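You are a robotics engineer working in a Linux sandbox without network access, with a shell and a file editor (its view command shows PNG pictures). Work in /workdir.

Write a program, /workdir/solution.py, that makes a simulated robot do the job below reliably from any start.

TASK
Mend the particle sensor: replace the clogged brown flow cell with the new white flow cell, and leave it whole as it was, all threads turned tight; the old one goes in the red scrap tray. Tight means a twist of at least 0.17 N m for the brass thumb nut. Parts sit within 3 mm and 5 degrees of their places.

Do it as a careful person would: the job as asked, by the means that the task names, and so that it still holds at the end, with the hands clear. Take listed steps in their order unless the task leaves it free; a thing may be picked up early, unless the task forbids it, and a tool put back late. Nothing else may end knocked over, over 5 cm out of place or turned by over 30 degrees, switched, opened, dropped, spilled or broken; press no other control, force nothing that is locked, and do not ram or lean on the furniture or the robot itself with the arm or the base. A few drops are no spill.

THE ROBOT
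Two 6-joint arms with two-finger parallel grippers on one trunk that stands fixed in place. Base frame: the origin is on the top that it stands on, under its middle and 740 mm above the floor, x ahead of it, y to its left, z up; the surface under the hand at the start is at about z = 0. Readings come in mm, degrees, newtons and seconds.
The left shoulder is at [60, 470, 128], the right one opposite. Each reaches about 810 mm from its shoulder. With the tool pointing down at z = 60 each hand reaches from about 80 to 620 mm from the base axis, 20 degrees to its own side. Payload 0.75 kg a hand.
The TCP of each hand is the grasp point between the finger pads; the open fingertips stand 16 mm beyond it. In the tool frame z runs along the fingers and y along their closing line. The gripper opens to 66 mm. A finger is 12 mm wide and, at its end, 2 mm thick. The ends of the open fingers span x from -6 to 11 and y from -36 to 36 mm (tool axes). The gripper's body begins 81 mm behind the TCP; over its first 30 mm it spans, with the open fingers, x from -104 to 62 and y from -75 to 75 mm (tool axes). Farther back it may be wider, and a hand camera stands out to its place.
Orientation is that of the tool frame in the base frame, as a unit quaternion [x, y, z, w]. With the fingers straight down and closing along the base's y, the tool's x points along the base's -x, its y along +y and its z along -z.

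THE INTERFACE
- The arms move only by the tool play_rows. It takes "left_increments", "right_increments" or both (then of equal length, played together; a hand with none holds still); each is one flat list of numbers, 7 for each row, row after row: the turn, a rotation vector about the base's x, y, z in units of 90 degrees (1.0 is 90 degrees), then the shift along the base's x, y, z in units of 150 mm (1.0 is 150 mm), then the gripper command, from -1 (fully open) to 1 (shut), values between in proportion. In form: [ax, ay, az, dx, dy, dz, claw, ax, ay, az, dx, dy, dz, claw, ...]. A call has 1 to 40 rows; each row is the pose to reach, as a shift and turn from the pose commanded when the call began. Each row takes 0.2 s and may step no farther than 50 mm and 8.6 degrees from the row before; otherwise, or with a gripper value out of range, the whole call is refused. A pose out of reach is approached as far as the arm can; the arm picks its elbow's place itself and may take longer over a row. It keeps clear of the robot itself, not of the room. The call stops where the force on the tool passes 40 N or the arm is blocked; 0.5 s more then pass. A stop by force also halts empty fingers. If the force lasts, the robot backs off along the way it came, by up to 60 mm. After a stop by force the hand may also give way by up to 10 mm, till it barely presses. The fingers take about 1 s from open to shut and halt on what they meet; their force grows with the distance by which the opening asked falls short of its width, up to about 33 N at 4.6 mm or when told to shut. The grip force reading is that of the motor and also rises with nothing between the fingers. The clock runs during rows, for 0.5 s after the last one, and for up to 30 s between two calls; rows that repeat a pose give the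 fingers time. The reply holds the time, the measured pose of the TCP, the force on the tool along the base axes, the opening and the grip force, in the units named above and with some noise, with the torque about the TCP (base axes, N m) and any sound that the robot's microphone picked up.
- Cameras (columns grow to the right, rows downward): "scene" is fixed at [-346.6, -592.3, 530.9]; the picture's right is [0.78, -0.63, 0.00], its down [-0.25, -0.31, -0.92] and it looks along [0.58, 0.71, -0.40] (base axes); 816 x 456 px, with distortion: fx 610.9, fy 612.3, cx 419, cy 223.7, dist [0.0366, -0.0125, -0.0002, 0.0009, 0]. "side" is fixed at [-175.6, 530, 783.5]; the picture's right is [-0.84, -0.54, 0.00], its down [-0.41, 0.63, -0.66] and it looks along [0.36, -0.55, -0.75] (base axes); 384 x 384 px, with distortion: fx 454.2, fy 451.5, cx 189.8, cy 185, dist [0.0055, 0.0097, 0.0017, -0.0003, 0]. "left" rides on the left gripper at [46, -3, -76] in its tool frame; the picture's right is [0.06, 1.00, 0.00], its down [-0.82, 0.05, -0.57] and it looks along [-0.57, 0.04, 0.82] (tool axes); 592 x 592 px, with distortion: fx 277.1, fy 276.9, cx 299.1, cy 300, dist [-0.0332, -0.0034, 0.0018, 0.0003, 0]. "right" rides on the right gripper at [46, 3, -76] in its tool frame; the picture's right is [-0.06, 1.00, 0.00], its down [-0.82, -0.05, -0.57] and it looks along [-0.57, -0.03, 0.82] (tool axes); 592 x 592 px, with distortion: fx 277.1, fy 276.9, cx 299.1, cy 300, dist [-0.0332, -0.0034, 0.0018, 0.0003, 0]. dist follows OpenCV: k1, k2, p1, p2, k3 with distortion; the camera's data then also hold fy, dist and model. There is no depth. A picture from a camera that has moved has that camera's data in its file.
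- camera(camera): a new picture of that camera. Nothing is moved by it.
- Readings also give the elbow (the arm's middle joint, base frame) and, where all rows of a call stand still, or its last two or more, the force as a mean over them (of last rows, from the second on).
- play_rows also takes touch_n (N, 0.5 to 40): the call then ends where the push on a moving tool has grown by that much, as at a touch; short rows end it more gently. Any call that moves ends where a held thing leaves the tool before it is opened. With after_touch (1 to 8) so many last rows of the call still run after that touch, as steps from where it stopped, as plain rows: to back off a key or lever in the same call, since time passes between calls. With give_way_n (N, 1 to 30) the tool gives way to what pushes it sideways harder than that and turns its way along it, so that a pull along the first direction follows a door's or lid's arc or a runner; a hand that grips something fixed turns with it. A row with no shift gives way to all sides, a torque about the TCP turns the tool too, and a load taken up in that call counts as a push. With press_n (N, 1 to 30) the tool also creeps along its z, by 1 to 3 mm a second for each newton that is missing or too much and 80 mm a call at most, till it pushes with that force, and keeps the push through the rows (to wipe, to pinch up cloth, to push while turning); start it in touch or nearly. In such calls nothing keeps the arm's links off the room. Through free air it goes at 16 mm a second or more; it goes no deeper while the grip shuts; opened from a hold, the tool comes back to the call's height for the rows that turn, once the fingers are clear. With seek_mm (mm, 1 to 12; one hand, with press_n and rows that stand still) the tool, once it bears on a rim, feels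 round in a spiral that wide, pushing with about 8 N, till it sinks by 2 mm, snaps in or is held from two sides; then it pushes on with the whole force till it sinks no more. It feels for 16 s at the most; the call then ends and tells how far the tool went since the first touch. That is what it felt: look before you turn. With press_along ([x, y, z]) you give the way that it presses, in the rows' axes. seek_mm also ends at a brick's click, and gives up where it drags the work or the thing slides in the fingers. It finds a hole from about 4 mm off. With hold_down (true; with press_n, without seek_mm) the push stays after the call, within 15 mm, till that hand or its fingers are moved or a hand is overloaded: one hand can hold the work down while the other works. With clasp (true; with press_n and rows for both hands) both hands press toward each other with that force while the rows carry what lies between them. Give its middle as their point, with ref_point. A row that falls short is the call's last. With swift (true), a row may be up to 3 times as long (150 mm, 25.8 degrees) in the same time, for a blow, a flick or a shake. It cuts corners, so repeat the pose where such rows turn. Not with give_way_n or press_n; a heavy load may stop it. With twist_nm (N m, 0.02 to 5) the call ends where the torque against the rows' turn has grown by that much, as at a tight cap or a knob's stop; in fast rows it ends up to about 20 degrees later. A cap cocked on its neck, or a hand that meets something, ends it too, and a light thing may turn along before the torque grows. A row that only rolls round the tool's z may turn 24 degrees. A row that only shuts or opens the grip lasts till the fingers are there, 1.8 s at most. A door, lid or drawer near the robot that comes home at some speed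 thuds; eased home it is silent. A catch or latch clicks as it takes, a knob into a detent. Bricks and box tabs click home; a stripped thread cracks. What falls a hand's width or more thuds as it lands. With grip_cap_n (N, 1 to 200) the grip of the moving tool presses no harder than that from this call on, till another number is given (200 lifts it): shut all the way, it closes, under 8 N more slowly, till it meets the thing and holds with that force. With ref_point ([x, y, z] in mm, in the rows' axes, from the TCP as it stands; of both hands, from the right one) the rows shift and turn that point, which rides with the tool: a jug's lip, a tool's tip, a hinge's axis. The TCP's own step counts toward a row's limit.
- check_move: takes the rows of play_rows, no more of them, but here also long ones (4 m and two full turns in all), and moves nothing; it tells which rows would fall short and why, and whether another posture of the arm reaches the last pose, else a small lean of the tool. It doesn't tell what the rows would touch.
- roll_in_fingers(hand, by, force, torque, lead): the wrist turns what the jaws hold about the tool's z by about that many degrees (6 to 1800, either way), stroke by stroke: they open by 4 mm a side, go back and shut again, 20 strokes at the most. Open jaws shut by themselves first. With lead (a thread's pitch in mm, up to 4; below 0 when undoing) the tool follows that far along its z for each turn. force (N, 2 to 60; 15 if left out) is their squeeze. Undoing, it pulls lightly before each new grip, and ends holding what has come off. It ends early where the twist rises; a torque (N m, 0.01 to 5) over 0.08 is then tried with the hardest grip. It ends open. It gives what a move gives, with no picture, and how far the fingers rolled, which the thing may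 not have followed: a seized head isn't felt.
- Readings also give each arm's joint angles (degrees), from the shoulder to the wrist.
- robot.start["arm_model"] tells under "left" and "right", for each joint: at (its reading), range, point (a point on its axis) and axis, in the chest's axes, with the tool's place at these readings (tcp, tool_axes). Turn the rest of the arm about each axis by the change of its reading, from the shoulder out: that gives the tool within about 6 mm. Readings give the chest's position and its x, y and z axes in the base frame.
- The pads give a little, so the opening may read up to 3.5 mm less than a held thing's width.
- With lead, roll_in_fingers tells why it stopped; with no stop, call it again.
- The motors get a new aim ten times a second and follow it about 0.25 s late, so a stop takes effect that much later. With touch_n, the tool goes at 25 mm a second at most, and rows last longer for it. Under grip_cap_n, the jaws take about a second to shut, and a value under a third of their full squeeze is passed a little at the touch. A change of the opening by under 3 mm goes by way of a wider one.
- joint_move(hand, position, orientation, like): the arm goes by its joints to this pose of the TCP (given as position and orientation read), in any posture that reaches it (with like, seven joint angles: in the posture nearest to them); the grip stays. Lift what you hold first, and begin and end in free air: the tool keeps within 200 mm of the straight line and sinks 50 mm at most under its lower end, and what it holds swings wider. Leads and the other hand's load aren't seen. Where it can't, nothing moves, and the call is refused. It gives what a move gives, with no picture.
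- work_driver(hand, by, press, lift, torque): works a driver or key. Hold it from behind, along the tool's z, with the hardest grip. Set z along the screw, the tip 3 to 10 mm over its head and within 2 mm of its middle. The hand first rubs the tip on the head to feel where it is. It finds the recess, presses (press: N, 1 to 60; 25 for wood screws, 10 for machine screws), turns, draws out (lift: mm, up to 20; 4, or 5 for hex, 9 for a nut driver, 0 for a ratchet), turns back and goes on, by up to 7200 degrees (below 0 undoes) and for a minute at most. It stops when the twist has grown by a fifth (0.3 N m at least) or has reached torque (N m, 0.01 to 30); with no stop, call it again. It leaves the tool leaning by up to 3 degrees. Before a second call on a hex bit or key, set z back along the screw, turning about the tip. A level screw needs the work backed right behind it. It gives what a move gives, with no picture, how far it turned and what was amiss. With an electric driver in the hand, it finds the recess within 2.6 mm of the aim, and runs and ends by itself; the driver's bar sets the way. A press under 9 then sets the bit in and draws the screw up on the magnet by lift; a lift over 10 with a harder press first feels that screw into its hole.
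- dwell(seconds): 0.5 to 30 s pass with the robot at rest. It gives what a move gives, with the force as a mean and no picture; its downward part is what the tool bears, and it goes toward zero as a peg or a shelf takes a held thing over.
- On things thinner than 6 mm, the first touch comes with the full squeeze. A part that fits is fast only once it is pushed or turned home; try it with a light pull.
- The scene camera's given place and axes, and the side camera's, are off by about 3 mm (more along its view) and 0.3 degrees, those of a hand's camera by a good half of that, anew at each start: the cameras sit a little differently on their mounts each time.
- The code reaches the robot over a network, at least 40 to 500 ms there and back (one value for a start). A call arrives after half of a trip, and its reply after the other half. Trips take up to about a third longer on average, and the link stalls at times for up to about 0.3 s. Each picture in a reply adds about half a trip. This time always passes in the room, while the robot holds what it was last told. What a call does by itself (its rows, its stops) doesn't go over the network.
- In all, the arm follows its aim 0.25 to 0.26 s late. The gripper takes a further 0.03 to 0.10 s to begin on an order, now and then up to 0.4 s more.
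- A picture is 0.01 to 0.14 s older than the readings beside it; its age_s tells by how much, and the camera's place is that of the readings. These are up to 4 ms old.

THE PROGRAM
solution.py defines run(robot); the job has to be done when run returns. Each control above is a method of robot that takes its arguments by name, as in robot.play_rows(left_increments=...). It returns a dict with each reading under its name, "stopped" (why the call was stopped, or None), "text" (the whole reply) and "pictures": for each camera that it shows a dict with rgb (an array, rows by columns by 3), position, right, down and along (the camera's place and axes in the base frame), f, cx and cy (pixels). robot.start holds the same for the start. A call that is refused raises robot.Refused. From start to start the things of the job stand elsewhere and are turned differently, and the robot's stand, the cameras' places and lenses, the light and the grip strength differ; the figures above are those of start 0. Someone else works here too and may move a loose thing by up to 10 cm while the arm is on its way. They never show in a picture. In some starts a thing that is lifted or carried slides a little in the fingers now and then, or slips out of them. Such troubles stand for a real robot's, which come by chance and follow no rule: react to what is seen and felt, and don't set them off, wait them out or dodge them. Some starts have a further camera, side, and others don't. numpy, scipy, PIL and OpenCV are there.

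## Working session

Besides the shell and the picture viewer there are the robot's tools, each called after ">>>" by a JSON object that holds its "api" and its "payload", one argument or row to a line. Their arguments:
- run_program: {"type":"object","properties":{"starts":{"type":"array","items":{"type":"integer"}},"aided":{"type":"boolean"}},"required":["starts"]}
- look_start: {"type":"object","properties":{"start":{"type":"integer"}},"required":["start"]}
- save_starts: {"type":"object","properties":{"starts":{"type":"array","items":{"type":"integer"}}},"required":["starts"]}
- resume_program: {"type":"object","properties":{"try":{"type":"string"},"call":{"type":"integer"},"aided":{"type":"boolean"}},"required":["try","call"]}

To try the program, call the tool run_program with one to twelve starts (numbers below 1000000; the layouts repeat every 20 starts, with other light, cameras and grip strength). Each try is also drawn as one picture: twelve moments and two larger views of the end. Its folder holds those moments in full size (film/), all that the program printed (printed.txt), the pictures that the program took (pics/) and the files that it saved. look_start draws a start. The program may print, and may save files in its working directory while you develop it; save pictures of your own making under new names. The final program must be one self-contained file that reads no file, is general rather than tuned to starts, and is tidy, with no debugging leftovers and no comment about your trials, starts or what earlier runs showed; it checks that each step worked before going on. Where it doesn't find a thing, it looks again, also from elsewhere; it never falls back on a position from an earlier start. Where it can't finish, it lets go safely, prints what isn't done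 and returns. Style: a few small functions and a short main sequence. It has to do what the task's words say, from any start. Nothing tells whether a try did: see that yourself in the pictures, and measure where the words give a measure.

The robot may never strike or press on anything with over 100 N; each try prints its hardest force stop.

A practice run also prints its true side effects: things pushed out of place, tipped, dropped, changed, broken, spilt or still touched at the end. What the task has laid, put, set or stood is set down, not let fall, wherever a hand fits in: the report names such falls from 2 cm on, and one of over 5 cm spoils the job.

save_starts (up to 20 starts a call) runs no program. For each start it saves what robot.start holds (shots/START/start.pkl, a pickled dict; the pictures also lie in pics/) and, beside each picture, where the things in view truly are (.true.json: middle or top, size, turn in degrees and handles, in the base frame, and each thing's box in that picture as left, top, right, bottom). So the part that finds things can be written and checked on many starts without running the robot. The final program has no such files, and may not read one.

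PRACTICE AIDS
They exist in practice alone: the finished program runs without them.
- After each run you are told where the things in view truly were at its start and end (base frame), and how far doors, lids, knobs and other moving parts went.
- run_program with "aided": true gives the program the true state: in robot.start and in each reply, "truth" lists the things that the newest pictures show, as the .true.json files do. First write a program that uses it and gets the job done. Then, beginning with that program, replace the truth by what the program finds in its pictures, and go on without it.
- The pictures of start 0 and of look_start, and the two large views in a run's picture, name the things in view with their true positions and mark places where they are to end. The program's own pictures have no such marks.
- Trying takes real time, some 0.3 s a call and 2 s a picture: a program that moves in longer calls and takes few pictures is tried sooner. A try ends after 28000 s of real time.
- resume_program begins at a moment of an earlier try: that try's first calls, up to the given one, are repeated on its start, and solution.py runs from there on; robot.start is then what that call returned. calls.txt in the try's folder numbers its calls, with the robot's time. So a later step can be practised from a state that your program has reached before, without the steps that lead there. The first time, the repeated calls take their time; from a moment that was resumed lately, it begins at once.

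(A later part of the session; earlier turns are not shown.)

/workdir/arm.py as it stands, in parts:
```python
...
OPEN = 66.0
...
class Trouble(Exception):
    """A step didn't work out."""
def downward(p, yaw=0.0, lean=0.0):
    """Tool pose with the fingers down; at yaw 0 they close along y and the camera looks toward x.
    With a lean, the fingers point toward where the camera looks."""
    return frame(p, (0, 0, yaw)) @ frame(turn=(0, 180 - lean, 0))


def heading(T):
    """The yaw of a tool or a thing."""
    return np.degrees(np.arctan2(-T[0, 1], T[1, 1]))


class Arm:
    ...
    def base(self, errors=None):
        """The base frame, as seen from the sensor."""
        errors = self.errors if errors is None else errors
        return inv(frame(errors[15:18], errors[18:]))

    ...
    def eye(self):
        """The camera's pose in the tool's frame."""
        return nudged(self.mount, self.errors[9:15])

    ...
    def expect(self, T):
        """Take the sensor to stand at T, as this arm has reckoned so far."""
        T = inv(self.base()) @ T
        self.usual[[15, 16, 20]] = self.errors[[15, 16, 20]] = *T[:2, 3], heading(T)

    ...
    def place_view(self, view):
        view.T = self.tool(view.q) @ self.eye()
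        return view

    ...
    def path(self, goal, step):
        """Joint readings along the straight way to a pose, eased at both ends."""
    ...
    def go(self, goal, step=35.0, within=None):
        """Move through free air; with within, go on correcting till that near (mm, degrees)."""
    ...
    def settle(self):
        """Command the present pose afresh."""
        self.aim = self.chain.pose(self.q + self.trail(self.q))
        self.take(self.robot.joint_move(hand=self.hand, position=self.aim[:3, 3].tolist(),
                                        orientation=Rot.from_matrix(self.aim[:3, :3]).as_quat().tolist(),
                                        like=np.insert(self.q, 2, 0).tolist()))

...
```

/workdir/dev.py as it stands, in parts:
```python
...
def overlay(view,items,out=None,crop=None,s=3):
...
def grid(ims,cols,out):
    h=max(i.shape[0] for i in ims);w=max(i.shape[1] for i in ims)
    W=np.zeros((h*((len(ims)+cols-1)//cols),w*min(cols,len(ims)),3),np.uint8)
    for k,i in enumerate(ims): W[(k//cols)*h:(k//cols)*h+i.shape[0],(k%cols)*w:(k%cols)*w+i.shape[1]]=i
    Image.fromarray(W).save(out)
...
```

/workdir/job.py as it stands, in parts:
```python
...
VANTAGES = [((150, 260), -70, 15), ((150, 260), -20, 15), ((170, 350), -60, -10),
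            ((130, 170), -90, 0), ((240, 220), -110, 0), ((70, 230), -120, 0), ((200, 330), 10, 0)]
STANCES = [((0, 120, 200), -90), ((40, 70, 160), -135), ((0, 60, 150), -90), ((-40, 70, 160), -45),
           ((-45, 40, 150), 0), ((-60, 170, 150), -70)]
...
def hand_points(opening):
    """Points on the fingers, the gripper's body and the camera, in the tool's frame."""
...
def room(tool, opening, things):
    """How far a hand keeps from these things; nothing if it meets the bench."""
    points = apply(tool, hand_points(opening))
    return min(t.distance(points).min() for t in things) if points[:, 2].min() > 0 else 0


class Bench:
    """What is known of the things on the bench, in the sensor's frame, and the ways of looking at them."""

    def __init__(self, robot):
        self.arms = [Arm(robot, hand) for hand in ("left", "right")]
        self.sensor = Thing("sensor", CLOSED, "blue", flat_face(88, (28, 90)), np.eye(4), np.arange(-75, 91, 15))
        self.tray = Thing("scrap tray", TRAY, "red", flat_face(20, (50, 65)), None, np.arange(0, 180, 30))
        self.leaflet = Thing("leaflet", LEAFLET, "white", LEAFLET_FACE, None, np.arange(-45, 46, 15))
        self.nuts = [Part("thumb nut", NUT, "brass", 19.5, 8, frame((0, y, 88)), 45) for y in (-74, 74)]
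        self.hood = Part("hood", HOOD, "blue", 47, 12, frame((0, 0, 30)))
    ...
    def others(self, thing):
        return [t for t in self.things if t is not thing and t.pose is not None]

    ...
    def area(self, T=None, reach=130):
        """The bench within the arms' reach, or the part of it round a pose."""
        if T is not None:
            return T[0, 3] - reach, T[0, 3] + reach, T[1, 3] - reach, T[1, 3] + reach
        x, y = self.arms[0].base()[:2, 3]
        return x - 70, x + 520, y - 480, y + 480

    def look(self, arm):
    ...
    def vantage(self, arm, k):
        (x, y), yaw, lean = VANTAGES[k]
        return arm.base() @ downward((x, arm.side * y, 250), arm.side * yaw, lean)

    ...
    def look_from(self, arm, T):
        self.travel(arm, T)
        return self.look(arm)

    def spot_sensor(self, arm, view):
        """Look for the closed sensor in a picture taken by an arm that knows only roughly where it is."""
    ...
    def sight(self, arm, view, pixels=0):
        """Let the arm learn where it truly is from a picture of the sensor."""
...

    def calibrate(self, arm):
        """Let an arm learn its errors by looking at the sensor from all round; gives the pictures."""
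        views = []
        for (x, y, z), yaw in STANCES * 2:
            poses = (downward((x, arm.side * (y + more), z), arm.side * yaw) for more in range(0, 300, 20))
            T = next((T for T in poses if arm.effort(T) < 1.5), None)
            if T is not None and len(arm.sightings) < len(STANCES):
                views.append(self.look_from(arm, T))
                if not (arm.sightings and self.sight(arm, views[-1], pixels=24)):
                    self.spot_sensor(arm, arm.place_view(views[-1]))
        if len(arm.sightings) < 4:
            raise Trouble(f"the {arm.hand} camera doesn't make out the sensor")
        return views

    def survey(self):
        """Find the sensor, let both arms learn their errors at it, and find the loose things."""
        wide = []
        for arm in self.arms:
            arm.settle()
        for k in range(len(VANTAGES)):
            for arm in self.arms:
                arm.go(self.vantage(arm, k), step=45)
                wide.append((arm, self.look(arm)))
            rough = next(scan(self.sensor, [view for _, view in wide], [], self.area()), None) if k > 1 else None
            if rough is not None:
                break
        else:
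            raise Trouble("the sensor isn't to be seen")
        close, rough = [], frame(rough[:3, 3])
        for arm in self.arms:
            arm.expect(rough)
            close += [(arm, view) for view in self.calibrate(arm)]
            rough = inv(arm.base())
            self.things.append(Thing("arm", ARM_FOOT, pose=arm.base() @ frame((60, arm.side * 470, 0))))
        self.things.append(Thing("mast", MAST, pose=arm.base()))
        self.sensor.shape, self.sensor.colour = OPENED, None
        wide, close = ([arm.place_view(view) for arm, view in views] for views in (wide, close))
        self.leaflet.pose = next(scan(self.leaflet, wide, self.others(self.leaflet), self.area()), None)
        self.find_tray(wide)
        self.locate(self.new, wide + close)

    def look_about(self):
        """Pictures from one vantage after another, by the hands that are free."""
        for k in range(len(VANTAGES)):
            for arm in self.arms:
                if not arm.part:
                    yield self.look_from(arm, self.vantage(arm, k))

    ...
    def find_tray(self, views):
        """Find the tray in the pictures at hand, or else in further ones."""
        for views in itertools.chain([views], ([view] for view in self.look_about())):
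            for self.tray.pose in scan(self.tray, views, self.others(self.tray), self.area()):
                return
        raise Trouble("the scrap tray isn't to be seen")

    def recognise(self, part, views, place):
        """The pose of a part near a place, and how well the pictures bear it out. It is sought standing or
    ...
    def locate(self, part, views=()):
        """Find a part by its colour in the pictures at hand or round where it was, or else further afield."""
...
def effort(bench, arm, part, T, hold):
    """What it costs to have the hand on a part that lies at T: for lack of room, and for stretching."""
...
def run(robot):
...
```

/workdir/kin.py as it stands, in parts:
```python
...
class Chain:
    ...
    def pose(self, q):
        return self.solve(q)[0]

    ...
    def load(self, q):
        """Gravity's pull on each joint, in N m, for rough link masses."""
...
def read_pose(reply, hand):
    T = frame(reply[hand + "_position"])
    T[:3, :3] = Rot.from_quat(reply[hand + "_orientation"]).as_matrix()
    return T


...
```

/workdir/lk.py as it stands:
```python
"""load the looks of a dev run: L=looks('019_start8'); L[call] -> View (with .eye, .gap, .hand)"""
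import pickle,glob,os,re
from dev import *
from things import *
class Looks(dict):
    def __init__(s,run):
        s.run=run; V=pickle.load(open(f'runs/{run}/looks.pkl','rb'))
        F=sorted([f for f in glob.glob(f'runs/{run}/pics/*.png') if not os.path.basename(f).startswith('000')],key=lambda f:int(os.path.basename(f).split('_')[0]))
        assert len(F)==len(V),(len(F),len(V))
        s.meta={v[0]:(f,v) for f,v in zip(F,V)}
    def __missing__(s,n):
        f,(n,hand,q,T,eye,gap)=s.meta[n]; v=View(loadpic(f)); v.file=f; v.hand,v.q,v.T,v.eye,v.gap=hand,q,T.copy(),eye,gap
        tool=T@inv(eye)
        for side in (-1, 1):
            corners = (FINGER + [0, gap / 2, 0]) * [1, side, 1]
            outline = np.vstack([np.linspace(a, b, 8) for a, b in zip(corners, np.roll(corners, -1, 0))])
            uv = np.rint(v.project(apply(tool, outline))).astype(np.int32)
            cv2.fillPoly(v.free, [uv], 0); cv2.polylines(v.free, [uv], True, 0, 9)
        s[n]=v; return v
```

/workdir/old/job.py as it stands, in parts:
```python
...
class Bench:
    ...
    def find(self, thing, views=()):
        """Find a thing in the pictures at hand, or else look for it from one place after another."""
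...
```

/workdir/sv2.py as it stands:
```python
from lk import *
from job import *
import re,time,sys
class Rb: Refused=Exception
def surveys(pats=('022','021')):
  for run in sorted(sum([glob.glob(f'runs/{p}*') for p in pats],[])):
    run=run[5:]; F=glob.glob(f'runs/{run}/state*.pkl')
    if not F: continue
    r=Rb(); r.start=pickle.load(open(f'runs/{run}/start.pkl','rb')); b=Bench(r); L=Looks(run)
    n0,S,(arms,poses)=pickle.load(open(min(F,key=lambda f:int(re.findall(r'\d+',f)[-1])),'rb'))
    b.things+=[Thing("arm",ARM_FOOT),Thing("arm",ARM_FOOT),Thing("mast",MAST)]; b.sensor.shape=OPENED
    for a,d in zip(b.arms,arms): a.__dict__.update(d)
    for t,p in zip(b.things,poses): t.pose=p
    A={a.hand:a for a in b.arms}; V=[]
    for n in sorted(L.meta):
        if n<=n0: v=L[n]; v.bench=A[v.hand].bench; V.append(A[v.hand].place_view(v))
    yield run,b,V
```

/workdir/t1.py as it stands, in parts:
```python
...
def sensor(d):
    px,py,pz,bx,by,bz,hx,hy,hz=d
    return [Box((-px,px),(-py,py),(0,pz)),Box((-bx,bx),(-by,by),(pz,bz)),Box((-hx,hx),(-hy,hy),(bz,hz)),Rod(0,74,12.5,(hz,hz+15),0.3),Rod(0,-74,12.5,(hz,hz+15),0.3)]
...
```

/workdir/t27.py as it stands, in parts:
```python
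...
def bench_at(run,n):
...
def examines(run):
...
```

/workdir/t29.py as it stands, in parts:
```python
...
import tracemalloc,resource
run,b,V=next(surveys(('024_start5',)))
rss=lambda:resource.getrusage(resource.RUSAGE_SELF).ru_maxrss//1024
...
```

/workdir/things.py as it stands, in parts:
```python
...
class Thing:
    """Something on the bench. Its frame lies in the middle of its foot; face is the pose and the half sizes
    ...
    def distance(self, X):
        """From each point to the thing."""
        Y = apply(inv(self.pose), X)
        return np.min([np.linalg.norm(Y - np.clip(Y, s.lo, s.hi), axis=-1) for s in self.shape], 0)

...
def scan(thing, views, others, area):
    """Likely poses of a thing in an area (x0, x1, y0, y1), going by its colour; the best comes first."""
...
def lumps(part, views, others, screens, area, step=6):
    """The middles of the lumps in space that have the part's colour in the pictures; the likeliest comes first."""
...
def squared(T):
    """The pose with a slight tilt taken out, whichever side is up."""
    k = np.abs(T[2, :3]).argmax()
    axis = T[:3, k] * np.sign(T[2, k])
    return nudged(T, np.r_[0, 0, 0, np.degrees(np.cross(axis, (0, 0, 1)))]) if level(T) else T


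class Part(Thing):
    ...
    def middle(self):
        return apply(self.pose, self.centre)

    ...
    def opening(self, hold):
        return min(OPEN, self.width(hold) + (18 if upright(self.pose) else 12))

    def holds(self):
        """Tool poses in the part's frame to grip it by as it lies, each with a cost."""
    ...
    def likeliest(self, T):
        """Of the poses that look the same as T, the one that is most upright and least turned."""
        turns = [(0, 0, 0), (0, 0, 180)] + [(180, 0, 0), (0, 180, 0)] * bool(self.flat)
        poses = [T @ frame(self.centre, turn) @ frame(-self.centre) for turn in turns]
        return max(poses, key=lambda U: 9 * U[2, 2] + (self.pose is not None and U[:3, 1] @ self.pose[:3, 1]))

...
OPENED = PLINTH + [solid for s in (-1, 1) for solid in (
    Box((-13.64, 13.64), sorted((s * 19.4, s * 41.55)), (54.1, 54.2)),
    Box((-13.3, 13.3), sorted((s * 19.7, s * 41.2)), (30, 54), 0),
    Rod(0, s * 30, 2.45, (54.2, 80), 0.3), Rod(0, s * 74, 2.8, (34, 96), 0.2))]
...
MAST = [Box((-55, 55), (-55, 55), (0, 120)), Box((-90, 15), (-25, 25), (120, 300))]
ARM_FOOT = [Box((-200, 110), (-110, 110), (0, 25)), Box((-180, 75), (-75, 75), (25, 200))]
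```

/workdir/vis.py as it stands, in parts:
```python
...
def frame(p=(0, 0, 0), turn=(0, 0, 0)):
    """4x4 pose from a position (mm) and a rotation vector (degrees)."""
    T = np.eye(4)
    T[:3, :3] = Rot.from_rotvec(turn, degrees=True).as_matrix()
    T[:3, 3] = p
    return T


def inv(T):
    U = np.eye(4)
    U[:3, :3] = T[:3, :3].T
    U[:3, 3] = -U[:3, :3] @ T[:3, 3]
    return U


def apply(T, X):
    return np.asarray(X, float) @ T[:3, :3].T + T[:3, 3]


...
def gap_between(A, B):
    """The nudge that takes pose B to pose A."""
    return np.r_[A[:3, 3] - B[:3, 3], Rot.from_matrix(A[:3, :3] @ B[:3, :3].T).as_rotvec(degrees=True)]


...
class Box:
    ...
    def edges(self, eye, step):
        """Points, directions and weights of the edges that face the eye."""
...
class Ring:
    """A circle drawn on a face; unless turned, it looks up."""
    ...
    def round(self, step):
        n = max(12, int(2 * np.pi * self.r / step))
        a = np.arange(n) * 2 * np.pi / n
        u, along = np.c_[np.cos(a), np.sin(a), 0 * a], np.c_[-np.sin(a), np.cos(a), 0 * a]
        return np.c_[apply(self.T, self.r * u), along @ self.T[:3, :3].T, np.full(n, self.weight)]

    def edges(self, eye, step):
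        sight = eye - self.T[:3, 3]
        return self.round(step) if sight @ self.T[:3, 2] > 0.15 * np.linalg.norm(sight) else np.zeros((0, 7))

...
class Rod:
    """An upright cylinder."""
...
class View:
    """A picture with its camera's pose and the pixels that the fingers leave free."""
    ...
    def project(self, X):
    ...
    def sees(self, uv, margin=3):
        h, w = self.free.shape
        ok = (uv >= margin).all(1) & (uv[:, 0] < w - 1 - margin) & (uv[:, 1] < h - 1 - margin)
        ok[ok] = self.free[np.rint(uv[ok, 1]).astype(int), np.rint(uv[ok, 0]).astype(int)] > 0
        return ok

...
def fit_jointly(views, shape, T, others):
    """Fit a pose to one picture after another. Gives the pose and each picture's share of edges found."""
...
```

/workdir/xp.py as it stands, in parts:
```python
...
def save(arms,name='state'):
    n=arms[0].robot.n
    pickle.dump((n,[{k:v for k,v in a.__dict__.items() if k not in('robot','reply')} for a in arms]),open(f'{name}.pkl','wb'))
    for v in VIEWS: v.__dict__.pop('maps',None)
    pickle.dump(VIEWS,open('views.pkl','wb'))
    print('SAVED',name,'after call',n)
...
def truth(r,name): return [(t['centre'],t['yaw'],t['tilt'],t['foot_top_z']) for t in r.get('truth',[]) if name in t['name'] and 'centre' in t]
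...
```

```bash
cd /workdir && python3 - <<'EOF'
s=open('job.py').read()
a=s.index('    def calibrate('); b=s.index('    def look_about(')
s=s[:a]+'''    def calibrate(self, arm):
        """Let an arm learn its errors by looking at the sensor from all round; gives the pictures."""
        views = []
        for (x, y, z), yaw in STANCES * 2:
            poses = (downward((x, arm.side * (y + more), z), arm.side * yaw) for more in range(0, 300, 20))
            T = next((T for T in poses if arm.effort(T) < 1.5 and room(T, OPEN, own_body(arm)) > 15), None)
            if T is not None and len(arm.sightings) < len(STANCES):
                views.append(self.look_from(arm, T))
                if not (arm.sightings and self.sight(arm, views[-1], pixels=24)):
                    self.spot_sensor(arm, arm.place_view(views[-1]))
        if len(arm.sightings) < 4:
            raise Trouble(f"the {arm.hand} camera doesn't make out the sensor")
        return views

    def overview(self):
        """Pictures from the vantages till they show the hood, apart from the leaflet's drawings; and its place."""
        wide = []
        for k in range(len(VANTAGES)):
            for arm in self.arms:
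                arm.go(self.vantage(arm, k), step=45)
                wide.append((arm, self.look(arm)))
            if k > 1:
                views = [view for _, view in wide]
                self.leaflet.pose = next(scan(self.leaflet, views, [], self.area()), None)
                for place in lumps(self.hood, views, [], [], self.area(), step=8):
                    if self.leaflet.pose is None or self.leaflet.distance(place) > 50:
                        return wide, frame((*place[:2], 0))
        raise Trouble("the sensor isn't to be seen")

    def survey(self):
        """Find the sensor, let both arms learn their errors at it, and find the loose things."""
        for arm in self.arms:
            arm.settle()
        (wide, rough), close = self.overview(), []
        for arm in self.arms:
            arm.expect(rough)
            close += [(arm, view) for view in self.calibrate(arm)]
            rough = inv(arm.base())
        self.things += own_body(arm)
        self.sensor.shape, self.sensor.colour = OPENED, None
        wide, close = ([arm.place_view(view) for arm, view in views] for views in (wide, close))
        self.leaflet.pose = next(scan(self.leaflet, wide, self.others(self.leaflet), self.area()), None)
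        self.find_tray(wide)
        self.locate(self.new, wide + close)

'''+s[b:]
s=s.replace('''class Bench:
''','''def own_body(arm):
    """The robot's arm feet and mast, where this arm reckons them."""
    feet = [Thing("arm", ARM_FOOT, pose=arm.base() @ frame((60, y, 0))) for y in (470, -470)]
    return feet + [Thing("mast", MAST, pose=arm.base())]


class Bench:
''')
open('job.py','w').write(s)
EOF
sed -n '/DROP white/,$p' runs/024_start3/log.txt | grep -v " go: " | head -40 | cut -c1-215; echo; awk '$1>=84 && $1<=108' runs/024_start10/log.txt | cut -c1-200
```

```text
 338   804   DROP white [-113.2 -5.8 109.3 -3.7 -9.4 117.6] row 27 of call 10 29
 339   806   TROUBLE in go the white flow cell slipped from the fingers
 339   806  free_hands 
 342   810  locate white
 349   835   examine white [-83.3 -3.2 20.3]
 357   862   examine: True white [-105.5 -7.1 11.3 64.3 76.5 76.5] [92.9 68.6 67.7] T[-76, -2]z0y174t90
 357   862  plan: None
 357   862  plan: (R [0. 11.3 20.9 54.3 54.3 -77.6] lean110 [-122. -0.7 12. 85. -34.8 -34.8])
 362   901  check: True white [-104.7 -6.4 12.7 64.4 76.4 76.4] 0.85 T[-76, -2]z0y174t90
 364   904  check: True white tool[-104. -6.5 12.2]y-80 0.89 T[-76, -2]z0y174t90
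 368   912  draw: tool[-83.8 -4. 36.9]y10 [0. 0.9 -4.4]
 369   912  regard: [-0.1 0.4 1. -0.1 -0.1 -0.1] tool[-104.1 -7. 24.8]y-119 [94.9 94.9 95.4 94.9] 18.60 T[-76, -3]z13y69t90
 369   912  set_down  R white [-122. -0.7 12. 85. -34.8 -34.8]
 374   930   regard: [-0.1 0.4 1.1 -0.1 0. -0.4] tool[-122.1 2.6 51.7]y151 [97.8 97.8 97.5 97.5] 18.60 T[-144, -19]z39y-68t90
 380   942   lower: True tool[-122.9 -1.3 12.6]y164 [0.7 0.7 15. ] T[-145, -23]z0y228t90
 380   942   let_go  R white [-122.9 -1.3 12.6 85. -34.8 -34.8]
 384   947    check: True white tool[-122.3 -0.9 13.2]y149 0.81 T[-145, -23]z0y-44t90
 384   947  plan: None
 384   947  plan: (R [0. 12. 25. 69.3 -69.3 69.3] lean90 [-139.8 6.4 12. 90.  0.4 0.4])
 391   966  check: True white [-123.2 -1.1 12.6 85.1 -34.6 -34.6] 0.91 T[-145, -23]z0y-44t90
 394   971  check: True white [-122.9 -0.6 12.9 85.1 -34.7 -34.7] 0.82 T[-145, -23]z0y-44t90
 399   980  draw: tool[-140.3 -19.2 37.3]y45 [0.1 -0.4 -4. ]
 400   980  regard: [-0.1 0.5 2. 0. -0.6 -0.1] tool[-123. -0.8 23.5]y150 [79.1 81. 75. 80.8] 19.10 T[-146, -24]z12y188t90
 400   980  set_down  R white [-139.8 6.4 12. 90.  0.4 0.4]
 404   991   regard: [-0.1 0.6 2.3 -0.1 -0.8 -0. ] tool[-141.3 5.8 53.8]y-165 [88.2 88.2 86. 76.9] 19.10 T[-141, -25]z42y205t90
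 410  1002   lower: True tool[-138.4 10.2 11.6]y167 [-0.1 -1.2 15.5] T[-139, -21]z0y-87t90
 410  1002   let_go  R white [-138.4 10.2 11.6 90.  0.4 0.4]
 414  1007    check: True white [-138.6 10.2 12.5 90.  0.6 0.6] 0.79 T[-139, -21]z0y1t90
 414  1007  plan: None
 414  1007  plan: (R tool[0. 12. 25.1]y90 lean90 [-139.8 6.4 12. 90.  0.4 0.4])
 418  1014  check: True white tool[-138.5 9.5 11.5]y-166 0.88 T[-139, -21]z0y1t90
 420  1017  check: True white [-138.5 10.3 12.6 90.  0.8 0.8] 0.78 T[-139, -21]z0y1t90
 424  1024  draw: tool[-137.7 -14.5 36.9]y91 [-0.2 -0.4 -4.2]
 425  1024  regard: [-0.2 0.5 1. -0. 1.3 0.1] [-138.8 10.4 23.3 88.6 1.  0.9] [82. 85.1 80.9 83.4] 18.90 T[-139, -21]z12y178t90
 425  1024  set_down  R white [-139.8 6.4 12. 90.  0.4 0.4]
 427  1028   regard: [-0.2 0.7 1.1 -0.1 1. -0. ] tool[-139.7 6.8 52.8]y179 [79.2 79.2 84.3 79.7] 18.90 T[-140, -25]z40y-3t92
 433  1039   lower: True tool[-138.5 7.9 12.2]y177 [0.2 0.2 11.8] T[-139, -24]z0y-4t91
 433  1039   let_go  R white [-138.5 7.9 12.2 90.  0.4 0.4]
 437  1044    check: True white [-138.3 7.4 12.9 90.  0.4 0.4] 0.76 T[-139, -24]z0y0t90
 437  1044  plan: None

  84   240   regrip: 1650.00 tool[0.9 -74.1 110.2]y-89 23.30
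  88   250   regrip: 1980.00 tool[1. -73.9 110.7]y-89 23.10
  90   256   comes_off: True tool[0.4 -74.6 116.2]y-119 [0.9 0.2 -3.4]
  93   261  draw: tool[-0. -75.2 132.8]y-120 [-0.1 -0.2 -4.1]
  94   261  regard: [-0.1 0.2 -2.9 0. -1.2 0. ] [-0.1 -75.5 116.2 -0.8 -0.6 -164.6] [42.4 83.7 68. 81.8] 23.10 T[0, 74]z88y0t0 T[-1, -75]z116y136t1
  94   261  set_down  R thumb [-104.3 -169.1 0.  0.  0. 90.4]
  95   268   go: R tool[-104.1 -169.1 133.5]y135 off [0.5 -2. -0. -0.2 0.1 -0. ] 
  96   270   go: R tool[-104.1 -169.1 56.6]y135 off [0.1 0.4 2.7 0.3 0.1 0. ] 
  97   270   regard: [-0.1 0.2 -3. -0.1 -1.2 -0. ] [-104.3 -168.7 42.8 0.2 -0.1 90.4] [79.1 82.6 79.1 83.6] 23.10 T[0, 74]z88y0t0 T[-105, -169]z43y32t1
  98   274   go: R tool[-104.1 -169.1 27.5]y135 off [-1.1 -0.8 -1.2 -0.2 -0. 0.3] 2
 102   280   !!  stopped in row 3 (right hand): the force on the tool passed its limit at 44 N (the readings are from after the
 103   280   lower: True [-105.8 -169.5 1.8 -0. -0.1 90.3] [0. -1.9 5.5] T[0, 74]z88y0t0 T[-107, -171]z1y31t2
 103   280   let_go  R thumb [-105.8 -169.5 1.8 0.  0. 90.4]
 106   286    go: R tool[-109.5 -171.7 63.7]y135 off [0.5 1.8 0.3 0.3 0.1 -0.2] 
 107   286    check: True thumb [-105.7 -170.9 1.7 -0.  0. 86.4] 0.73 T[0, 74]z88y0t0 T[-107, -171]z0y31t0
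 107   286 move thumb free_spots set_down cpu 57.00
 107   286  plan: (R tool[0. 0. 19.5]y90 lean0 [119. 57.5 0. 0. 0. 0.4])
```

```bash
cd /workdir && cat > t33.py <<'EOF'
"""show the three views of an examine call: python3 t33.py RUN:call[:half] ..."""
from t27 import *
ims=[]
for a in sys.argv[1:]:
    run,call,*h=a.split(':'); h=int(h[0]) if h else 50
    for n,b,part,V,place,l in examines(run.replace('.','_start')):
        if n>=int(call):
            sh,T=b.recognise(part,V,place); print(run,n,place,sh,T is not None and gap_between(T,np.eye(4)),l[l.find('T['):].strip())
            for v in V:
                c=v.project(place if T is None or sh<.6 else apply(T,part.centre))[0].astype(int); x0,y0=np.clip(c-h,0,592-2*h)
                ims.append(overlay(v,[(part.shape,T)] if T is not None else [],crop=(x0,y0,x0+2*h,y0+2*h),s=300/(2*h)))
            break
grid(ims,6,'v/m.png')
EOF
grep "examine" runs/024_start8/log.txt | cut -c1-150 | head -12;  grep "examine" runs/024_start11/log.txt | cut -c1-150 | head -8; python3 t33.py 024.13:160:25 024.2:100:25 024.11:180:150 024.4:200:150
```

```text
  40   100  examine white [127.7 -51. 29.2]
  47   132  examine: True white [128.1 -51.4 -0.5 0. -0. 60. ] [94.2 93.1 98.6] T[128, -52]z0y60t0
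 167   428   examine thumb [256.6 179.4 111.5]
 168   430   examine: False thumb [4.3 93.6 0. 0. 0. 162.1] [94.2 93.1 98.6] T[313, 388]z-3y-84t90 T[2, -192]z0y269t0
 168   430   examine thumb [227.7 99. 70.1]
 169   431   examine: False thumb [4.3 93.6 0. 0. 0. 162.1] [94.2 93.1 98.6] T[313, 388]z-3y-84t90 T[2, -192]z0y269t0
 173   440   examine thumb [-34.8 26.5 83.4]
 180   460   examine: False thumb [4.3 93.6 0. 0. 0. 162.1] [94.2 93.1 98.6] T[313, 388]z-3y-84t90 T[2, -192]z0y269t0
 180   460   examine thumb [245.7 120.7 100.5]
 181   461   examine: False thumb [4.3 93.6 0. 0. 0. 162.1] [94.2 93.1 98.6] T[313, 388]z-3y-84t90 T[2, -192]z0y269t0
 185   470   examine thumb [-28.8 3. 60.4]
 194   497   examine: False thumb [4.3 93.6 0. 0. 0. 162.1] [94.2 93.1 98.6] T[313, 388]z-3y-84t90 T[2, -192]z0y269t0
  40   105  examine white [4. -160.5 31.3]
  47   137  examine: True white [4.7 -160.6 -1.1 -0. -0. 147.7] [89. 96.2 94.4] T[5, -161]z0y-33t0
 188   476   examine hood [-81.7 110. 45.9]
 189   478   examine: False hood [-99.9 165.1 0. 0. 0. -0.8] [89. 96.2 94.4] T[-78, 102]z0y18t109
 191   482   examine hood [216.4 -101.3 59.2]
 192   485   examine: False hood [-99.9 165.1 0. 0. 0. -0.8] [89. 96.2 94.4] T[-78, 102]z0y18t109
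 192   485   examine hood [168.5 -226.2 54.6]
 193   486   examine: False hood [-99.9 165.1 0. 0. 0. -0.8] [89. 96.2 94.4] T[-78, 102]z0y18t109
024.13 168 [  5.3 223.5  11. ] 0.7874435892130596 [  4.92 224.01  -4.36   1.07   4.87   0.81] T[6, 224]z0y120t180 T[75, -188]z0y-60t0
024.2 113 [ -74.  -102.3   15. ] 0.8862806773337806 [ -74.08 -101.31    0.05    1.09    2.36   -0.68] T[0, 74]z88y0t0 T[-73, -102]z0y130t0
024.4 209 [-54.9 140.9  50.5] 0.9876839653305183 [-41.15  68.86  19.62 -55.77   3.3  171.07] T[-58, 71]z0y-1t37
```

View /workdir/v/m.png

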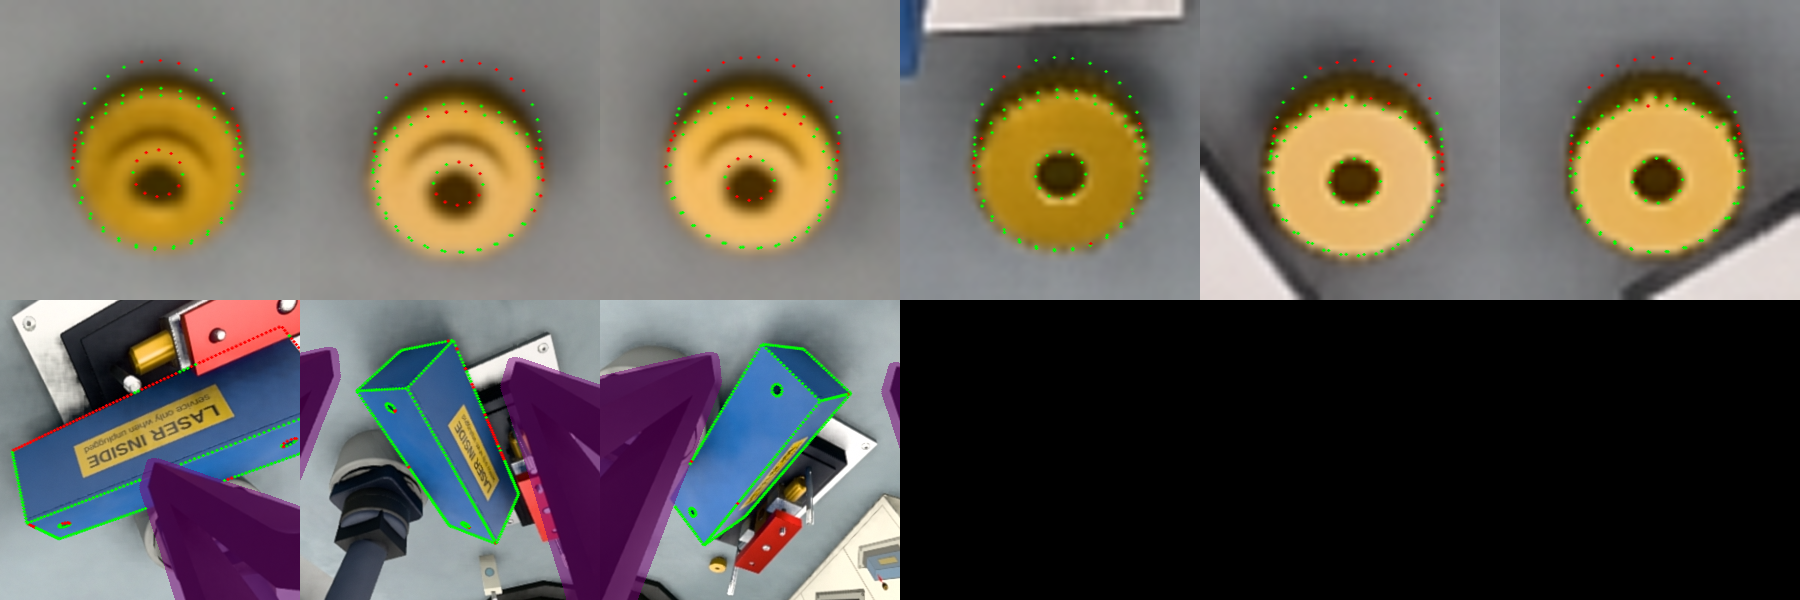

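```bash
cd /workdir && cat > t34.py <<'EOF'
from t27 import *
def make(d): return [Rod(0,0,d['R'],(d['h'],d['H'])),Rod(0,0,d['r'],(0,d['h']-.01)),Ring((0,0,d['H']),d['q']),Ring((0,0,0),d['p'],(180,0,0))]
V=[];T=[]
for run,flip in (('024_start13',1),('024_start2',0)):
    for k,(n,b,part,W,place,l) in enumerate(examines(run)):
        if part.round and k<4:
            V.append(W); T.append(frame((5.3,224,15),(180,0,0)) if flip else frame((-74,-101.3,0)))
for R,h,r in [(12.1,5,7.5),(12.1,4,7),(12.1,6,7),(12.1,5,6.5),(12.1,5,7),(12.1,5,8),(12.1,4,7.5),(12.1,6,7.5),(11.8,5,7),(12.4,5,7)]:
  for q in (3.5,3.1):
    S=make(dict(R=R,h=h,H=15,r=r,q=q,p=q)); out=[]
    for W,G in zip(V,T):
        U,sh=fit_jointly(W+W,S,G,[]); out.append((np.mean(sh[-3:]),apply(U,(0,0,7.5))[2]))
    out=np.array(out); print(R,h,r,q,'flipped',out[:4].mean(0),'upright',out[4:].mean(0))
EOF
python3 t34.py
cat > t35.py <<'EOF'
from t27 import *
np.set_printoptions(precision=1)
for a in sys.argv[1:]:
    run=a.replace('.','_start'); n,b,part,V,place,l=list(examines(run))[-1]
    sh,T=b.recognise(part,V,place); part.pose=squared(part.likeliest(T)); print(a,part.name,part.middle(),part.pose[:3,2],b.arms[0].base()[:3,3])
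    for c,h in part.holds():
        tool=part.pose@h; P=apply(tool,hand_points(part.opening(h))); d=[(t.distance(P).min(),t.name,hand_points(part.opening(h))[t.distance(P).argmin()]) for t in b.others(part)]; m=min(d,key=lambda x:x[0])
        print(f'  dir{tool[:3,2]} y{heading(tool):.0f} low{P[:,2].min():.0f} {m[1]} {m[0]:.0f} {m[2]}',[round(x.effort(tool),1) for x in b.arms],[round(effort(b,x,part,part.pose,h),1) for x in b.arms])
EOF
python3 t35.py 024.12 024.10 024.4 2>&1 | sed 's/np.float64//g; s/  */ /g'
```

```text
12.1 5 7.5 3.5 flipped [0.85 6.97] upright [0.93 6.57]
12.1 5 7.5 3.1 flipped [0.76 7.05] upright [0.92 6.41]
12.1 4 7 3.5 flipped [0.8  5.39] upright [0.94 6.54]
12.1 4 7 3.1 flipped [0.78 6.02] upright [0.93 6.44]
12.1 6 7 3.5 flipped [0.76 3.56] upright [0.91 6.66]
12.1 6 7 3.1 flipped [0.74 3.8 ] upright [0.9  6.55]
12.1 5 6.5 3.5 flipped [0.79 5.55] upright [0.93 6.57]
12.1 5 6.5 3.1 flipped [0.75 5.43] upright [0.92 6.41]
12.1 5 7 3.5 flipped [0.82 6.8 ] upright [0.93 6.57]
12.1 5 7 3.1 flipped [0.78 6.84] upright [0.92 6.41]
12.1 5 8 3.5 flipped [0.82 7.07] upright [0.93 6.57]
12.1 5 8 3.1 flipped [0.79 7.27] upright [0.92 6.41]
12.1 4 7.5 3.5 flipped [0.83 6.7 ] upright [0.94 6.54]
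12.1 4 7.5 3.1 flipped [0.77 6.57] upright [0.93 6.44]
12.1 6 7.5 3.5 flipped [0.73 3.59] upright [0.91 6.66]
12.1 6 7.5 3.1 flipped [0.72 5.07] upright [0.9  6.55]
11.8 5 7 3.5 flipped [0.87 7.28] upright [0.93 7.06]
11.8 5 7 3.1 flipped [0.81 7.45] upright [0.94 7.  ]
12.4 5 7 3.5 flipped [0.67 3.09] upright [0.79 6.71]
12.4 5 7 3.1 flipped [0.66 3.87] upright [0.77 6.51]
024.12 brown flow cell [ 93.5 -49.2 9.6] [-0.1 -1. -0. ] [-259.4 48.7 -0.1]
 dir[-0. 0. -1.] y84 low6 leaflet 0 [-104. -75. -77.] [inf, (0.1)] [inf, inf]
 dir[ 0. 0.3 -0.9] y84 low3 leaflet 0 [-28.5 -75. -77. ] [inf, (0.1)] [inf, inf]
 dir[-0. -0.3 -0.9] y84 low4 leaflet 0 [-104. -75. -77.] [(0.9), (0.1)] [inf, inf]
 dir[ 0.1 0.7 -0.7] y84 low3 leaflet 0 [ 9.1 -30.9 -13. ] [inf, (0.3)] [inf, inf]
 dir[-0.1 -0.6 -0.8] y84 low3 leaflet 0 [-17.2 -30.9 -13. ] [(0.3), (0.5)] [inf, inf]
 dir[-0. 0. -1.] y-96 low6 leaflet 0 [-73.8 75. -77. ] [inf, (0.4)] [inf, inf]
 dir[-0. -0.3 -0.9] y-96 low3 leaflet 0 [-28.5 75. -77. ] [(0.7), (0.4)] [inf, inf]
 dir[ 0. 0.3 -0.9] y-96 low4 leaflet 0 [-43.6 60. -77. ] [inf, (0.3)] [inf, inf]
 dir[-0.1 -0.7 -0.7] y-96 low3 leaflet 0 [ 9.1 30.9 -13. ] [(0.2), inf] [inf, inf]
 dir[ 0.1 0.6 -0.8] y-96 low3 leaflet 0 [-17.2 30.9 -13. ] [inf, (0.2)] [inf, inf]
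024.10 brown flow cell [-81.2 -3.2 13.5] [-0.9 -0.3 -0.2] [-136.3 100.6 0.1]
 dir[ 0. -0. -1.] y17 low9 mast 0 [ 1.6 75. -77. ] [(1.0), (0.2)] [inf, inf]
 dir[ 0.3 0.1 -0.9] y17 low6 mast 0 [-28.5 60. -77. ] [inf, (0.3)] [inf, inf]
 dir[-0.3 -0.1 -0.9] y17 low7 mast 0 [ 31.8 75. -77. ] [(0.2), (0.1)] [inf, inf]
 dir[ 0.7 0.2 -0.7] y17 low3 mast 0 [-58.7 60. -77. ] [inf, (0.3)] [inf, inf]
 dir[-0.5 -0.2 -0.8] y17 low7 sensor 0 [-26. -39.8 -55. ] [(0.2), (0.1)] [inf, inf]
 dir[ 0. -0. -1.] y-163 low9 mast 0 [-73.8 -75. -77. ] [(0.9), (0.3)] [inf, inf]
 dir[-0.3 -0.1 -0.9] y-163 low6 mast 0 [-58.7 -75. -77. ] [(0.2), (0.3)] [inf, inf]
 dir[ 0.3 0.1 -0.9] y-163 low7 mast 0 [-43.6 -75. -77. ] [inf, (0.2)] [inf, inf]
 dir[-0.7 -0.2 -0.7] y-163 low3 sensor 0 [ 31. -17.8 -40. ] [(0.3), (0.3)] [inf, inf]
 dir[ 0.6 0.2 -0.8] y-163 low7 mast 0 [-28.5 -75. -77. ] [inf, (0.1)] [inf, inf]
024.4 hood [-56.2 70.9 42. ] [-0.6 0.1 0.8] [-149.7 49.7 0. ]
 dir[ 0.6 -0. -0.8] y-92 low18 mast 0 [-13.3 -33. -3. ] [(0.1), (0.4)] [inf, inf]
 dir[ 0.6 -0.4 -0.8] y-92 low15 mast 0 [-13.3 -33. -3. ] [(0.1), inf] [inf, inf]
 dir[ 0.6 0.3 -0.8] y-92 low16 mast 0 [-17.2 -33. -13. ] [(0.0), (0.4)] [inf, inf]
 dir[ 0.4 -0.7 -0.6] y-92 low12 mast 0 [-13.3 -33. -3. ] [(0.2), inf] [inf, inf]
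 dir[ 0.5 0.6 -0.7] y-92 low7 mast 0 [-21.8 -33. -25. ] [(0.5), (0.3)] [inf, inf]
 dir[ 0.6 -0. -0.8] y88 low18 mast 0 [-17.2 33. -13. ] [(0.4), (0.1)] [inf, inf]
 dir[ 0.6 0.3 -0.8] y88 low15 mast 0 [-13.3 33. -3. ] [inf, (0.1)] [inf, inf]
 dir[ 0.6 -0.4 -0.8] y88 low16 mast 0 [-17.2 33. -13. ] [(0.3), (0.7)] [inf, inf]
 dir[ 0.5 0.7 -0.6] y88 low12 mast 0 [-13.3 33. -3. ] [inf, (0.2)] [inf, inf]
 dir[ 0.5 -0.6 -0.7] y88 low7 mast 0 [-13.3 42.3 -3. ] [(0.3), inf] [inf, inf]
```

```bash
cd /workdir && python3 - <<'EOF'
from t27 import *
out=[]
for d in sorted(glob.glob('runs/02[24]_*')):
    if not glob.glob(d+'/state*'): continue
    b=bench_at(d[5:],0); S,tr=pickle.load(open(d+'/truth.pkl','rb')) if os.path.exists(d+'/truth.pkl') else (None,[])
    t=next((t for n,T in tr for t in T if 'leaflet' in t['name']),None)
    if t is None: continue
    m=apply(b.leaflet.pose,(96.5,0,0))[:2]-(np.array(t['centre'][:2])-S)
    out.append([*m,heading(b.leaflet.pose)-(t['yaw']+90),*(b.arms[0].base()[:2,3]+S),*(b.arms[1].base()[:2,3]+S)])
out=np.array(out); print(t); print(out.mean(0),out.std(0),out.min(0),out.max(0),sep='\n')
a=Image.open('start0/pics/000_scene.png').convert('RGB'); s=Image.open('start0/pics/000_side.png').convert('RGB')
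grid([np.array(a.resize((1224,684),Image.LANCZOS)),np.array(s.resize((684,684),Image.LANCZOS))],2,'v/m.png')
Image.open('v/m.png').crop((0,0,1224+684,684)).save('v/m.png')
EOF
```

```text
{'name': 'sensor leaflet', 'centre': [479.0, 62.0, 133.0], 'size': [420.0, 193.0, 265.0], 'yaw': -92.0, 'tilt': 0, 'foot_top_z': [0.0, 265.0]}
[ 1.33  3.2  -0.64 -2.02 -0.26 -1.82 -0.36]
[ 4.42 10.48  2.16  8.86  1.15  5.31  1.53]
[ -9.03  -5.57  -7.   -14.4   -1.88 -11.93  -2.59]
[ 7.33 42.12  2.   16.66  1.9   9.52  3.1 ]
```

View /workdir/v/m.png

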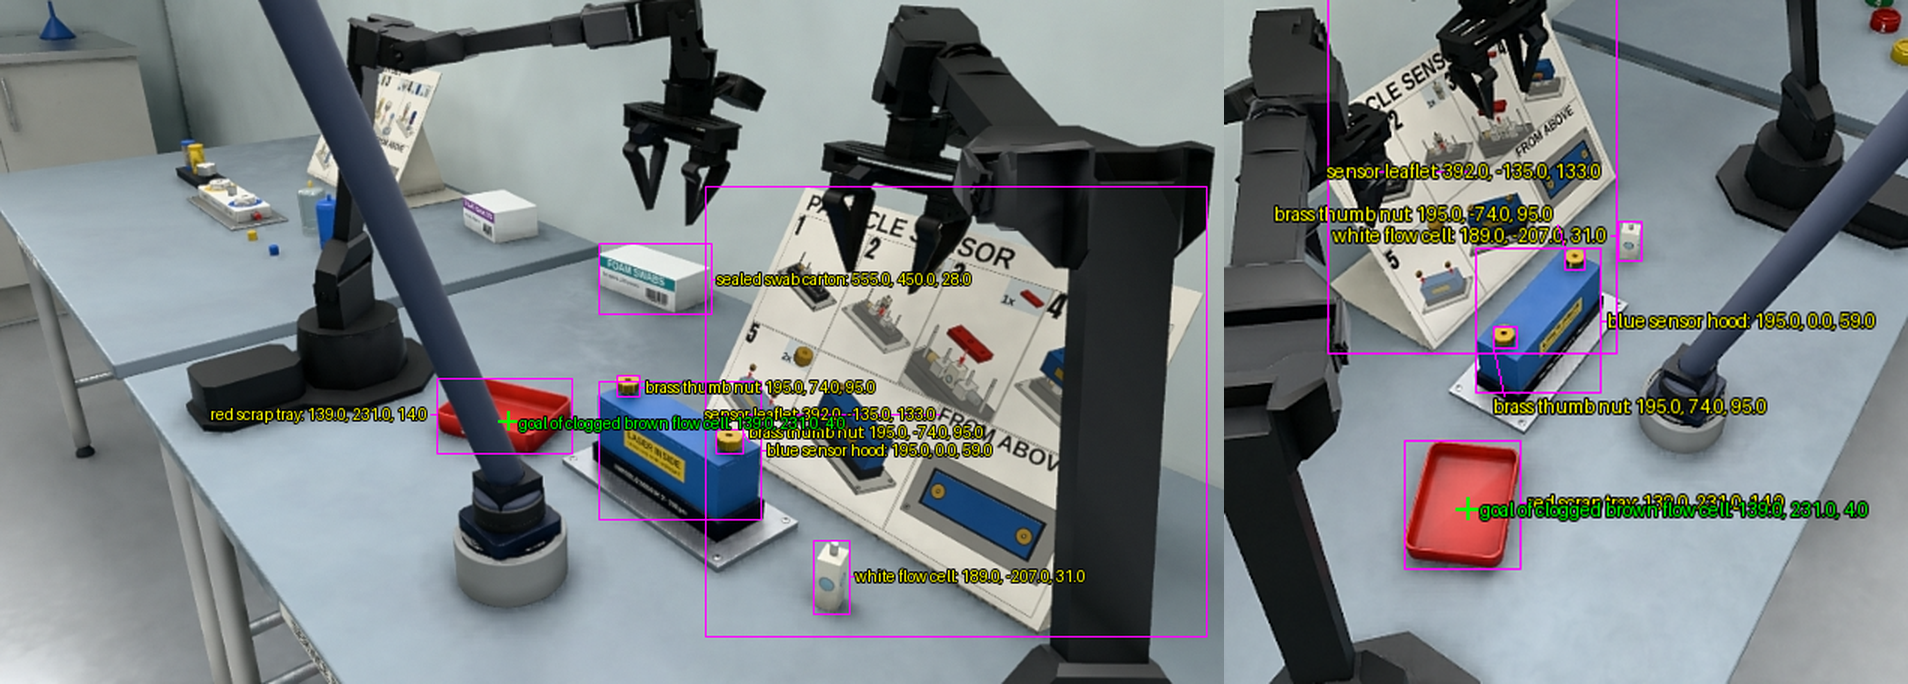

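```bash
cd /workdir && python3 - <<'EOF'
from sv2 import *
ims=[]
def draw(im,v,shape,T,col,s,o):
    for sol in shape:
        E=sol.edges(apply(inv(T),v.T[:3,3]),1.5)
        for p in v.project(apply(T,E[:,:3])): cv2.circle(im,tuple(np.rint((p-o+.5)*s).astype(int).tolist()),1,col,-1)
st=pickle.load(open('runs/024_start5/start.pkl','rb')); print(st['pictures'].keys())
BODY=[Box((-32,32),(-75,75),(-111,-81)),Box((-104,62),(-30,30),(-111,-81))]
M=[Rod(0,0,46,(0,50)),Rod(0,0,38,(50,115)),Box((-90,15),(-22,22),(115,300))]
for run in ('024_start5','024_start6','024_start2'):
  st=pickle.load(open(f'runs/{run}/start.pkl','rb'))
  for cam in ('scene','side'):
    if cam not in st['pictures']: continue
    v=View(st['pictures'][cam])
    for name,shape,T in [('l',BODY,read_pose(st,'left')),('r',BODY,read_pose(st,'right')),('m',M,np.eye(4))]:
        c=v.project(apply(T,(0,0,-80 if name!='m' else 90)))[0].astype(int); h=90; o=c-h
        if len(ims)>=8 or not v.sees(c[None].astype(float),20)[0]: continue
        P=cv2.copyMakeBorder(v.rgb,200,200,200,200,cv2.BORDER_CONSTANT); im=cv2.resize(P[o[1]+200:o[1]+200+2*h,o[0]+200:o[0]+200+2*h],None,fx=2.5,fy=2.5,interpolation=cv2.INTER_CUBIC)
        im=(255*(im/255.)**0.6).astype(np.uint8); draw(im,v,shape,T,(255,0,0),2.5,o); ims.append(im)
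grid(ims,4,'v/m.png')
EOF
```

```text
dict_keys(['scene', 'right', 'left', 'side'])
```

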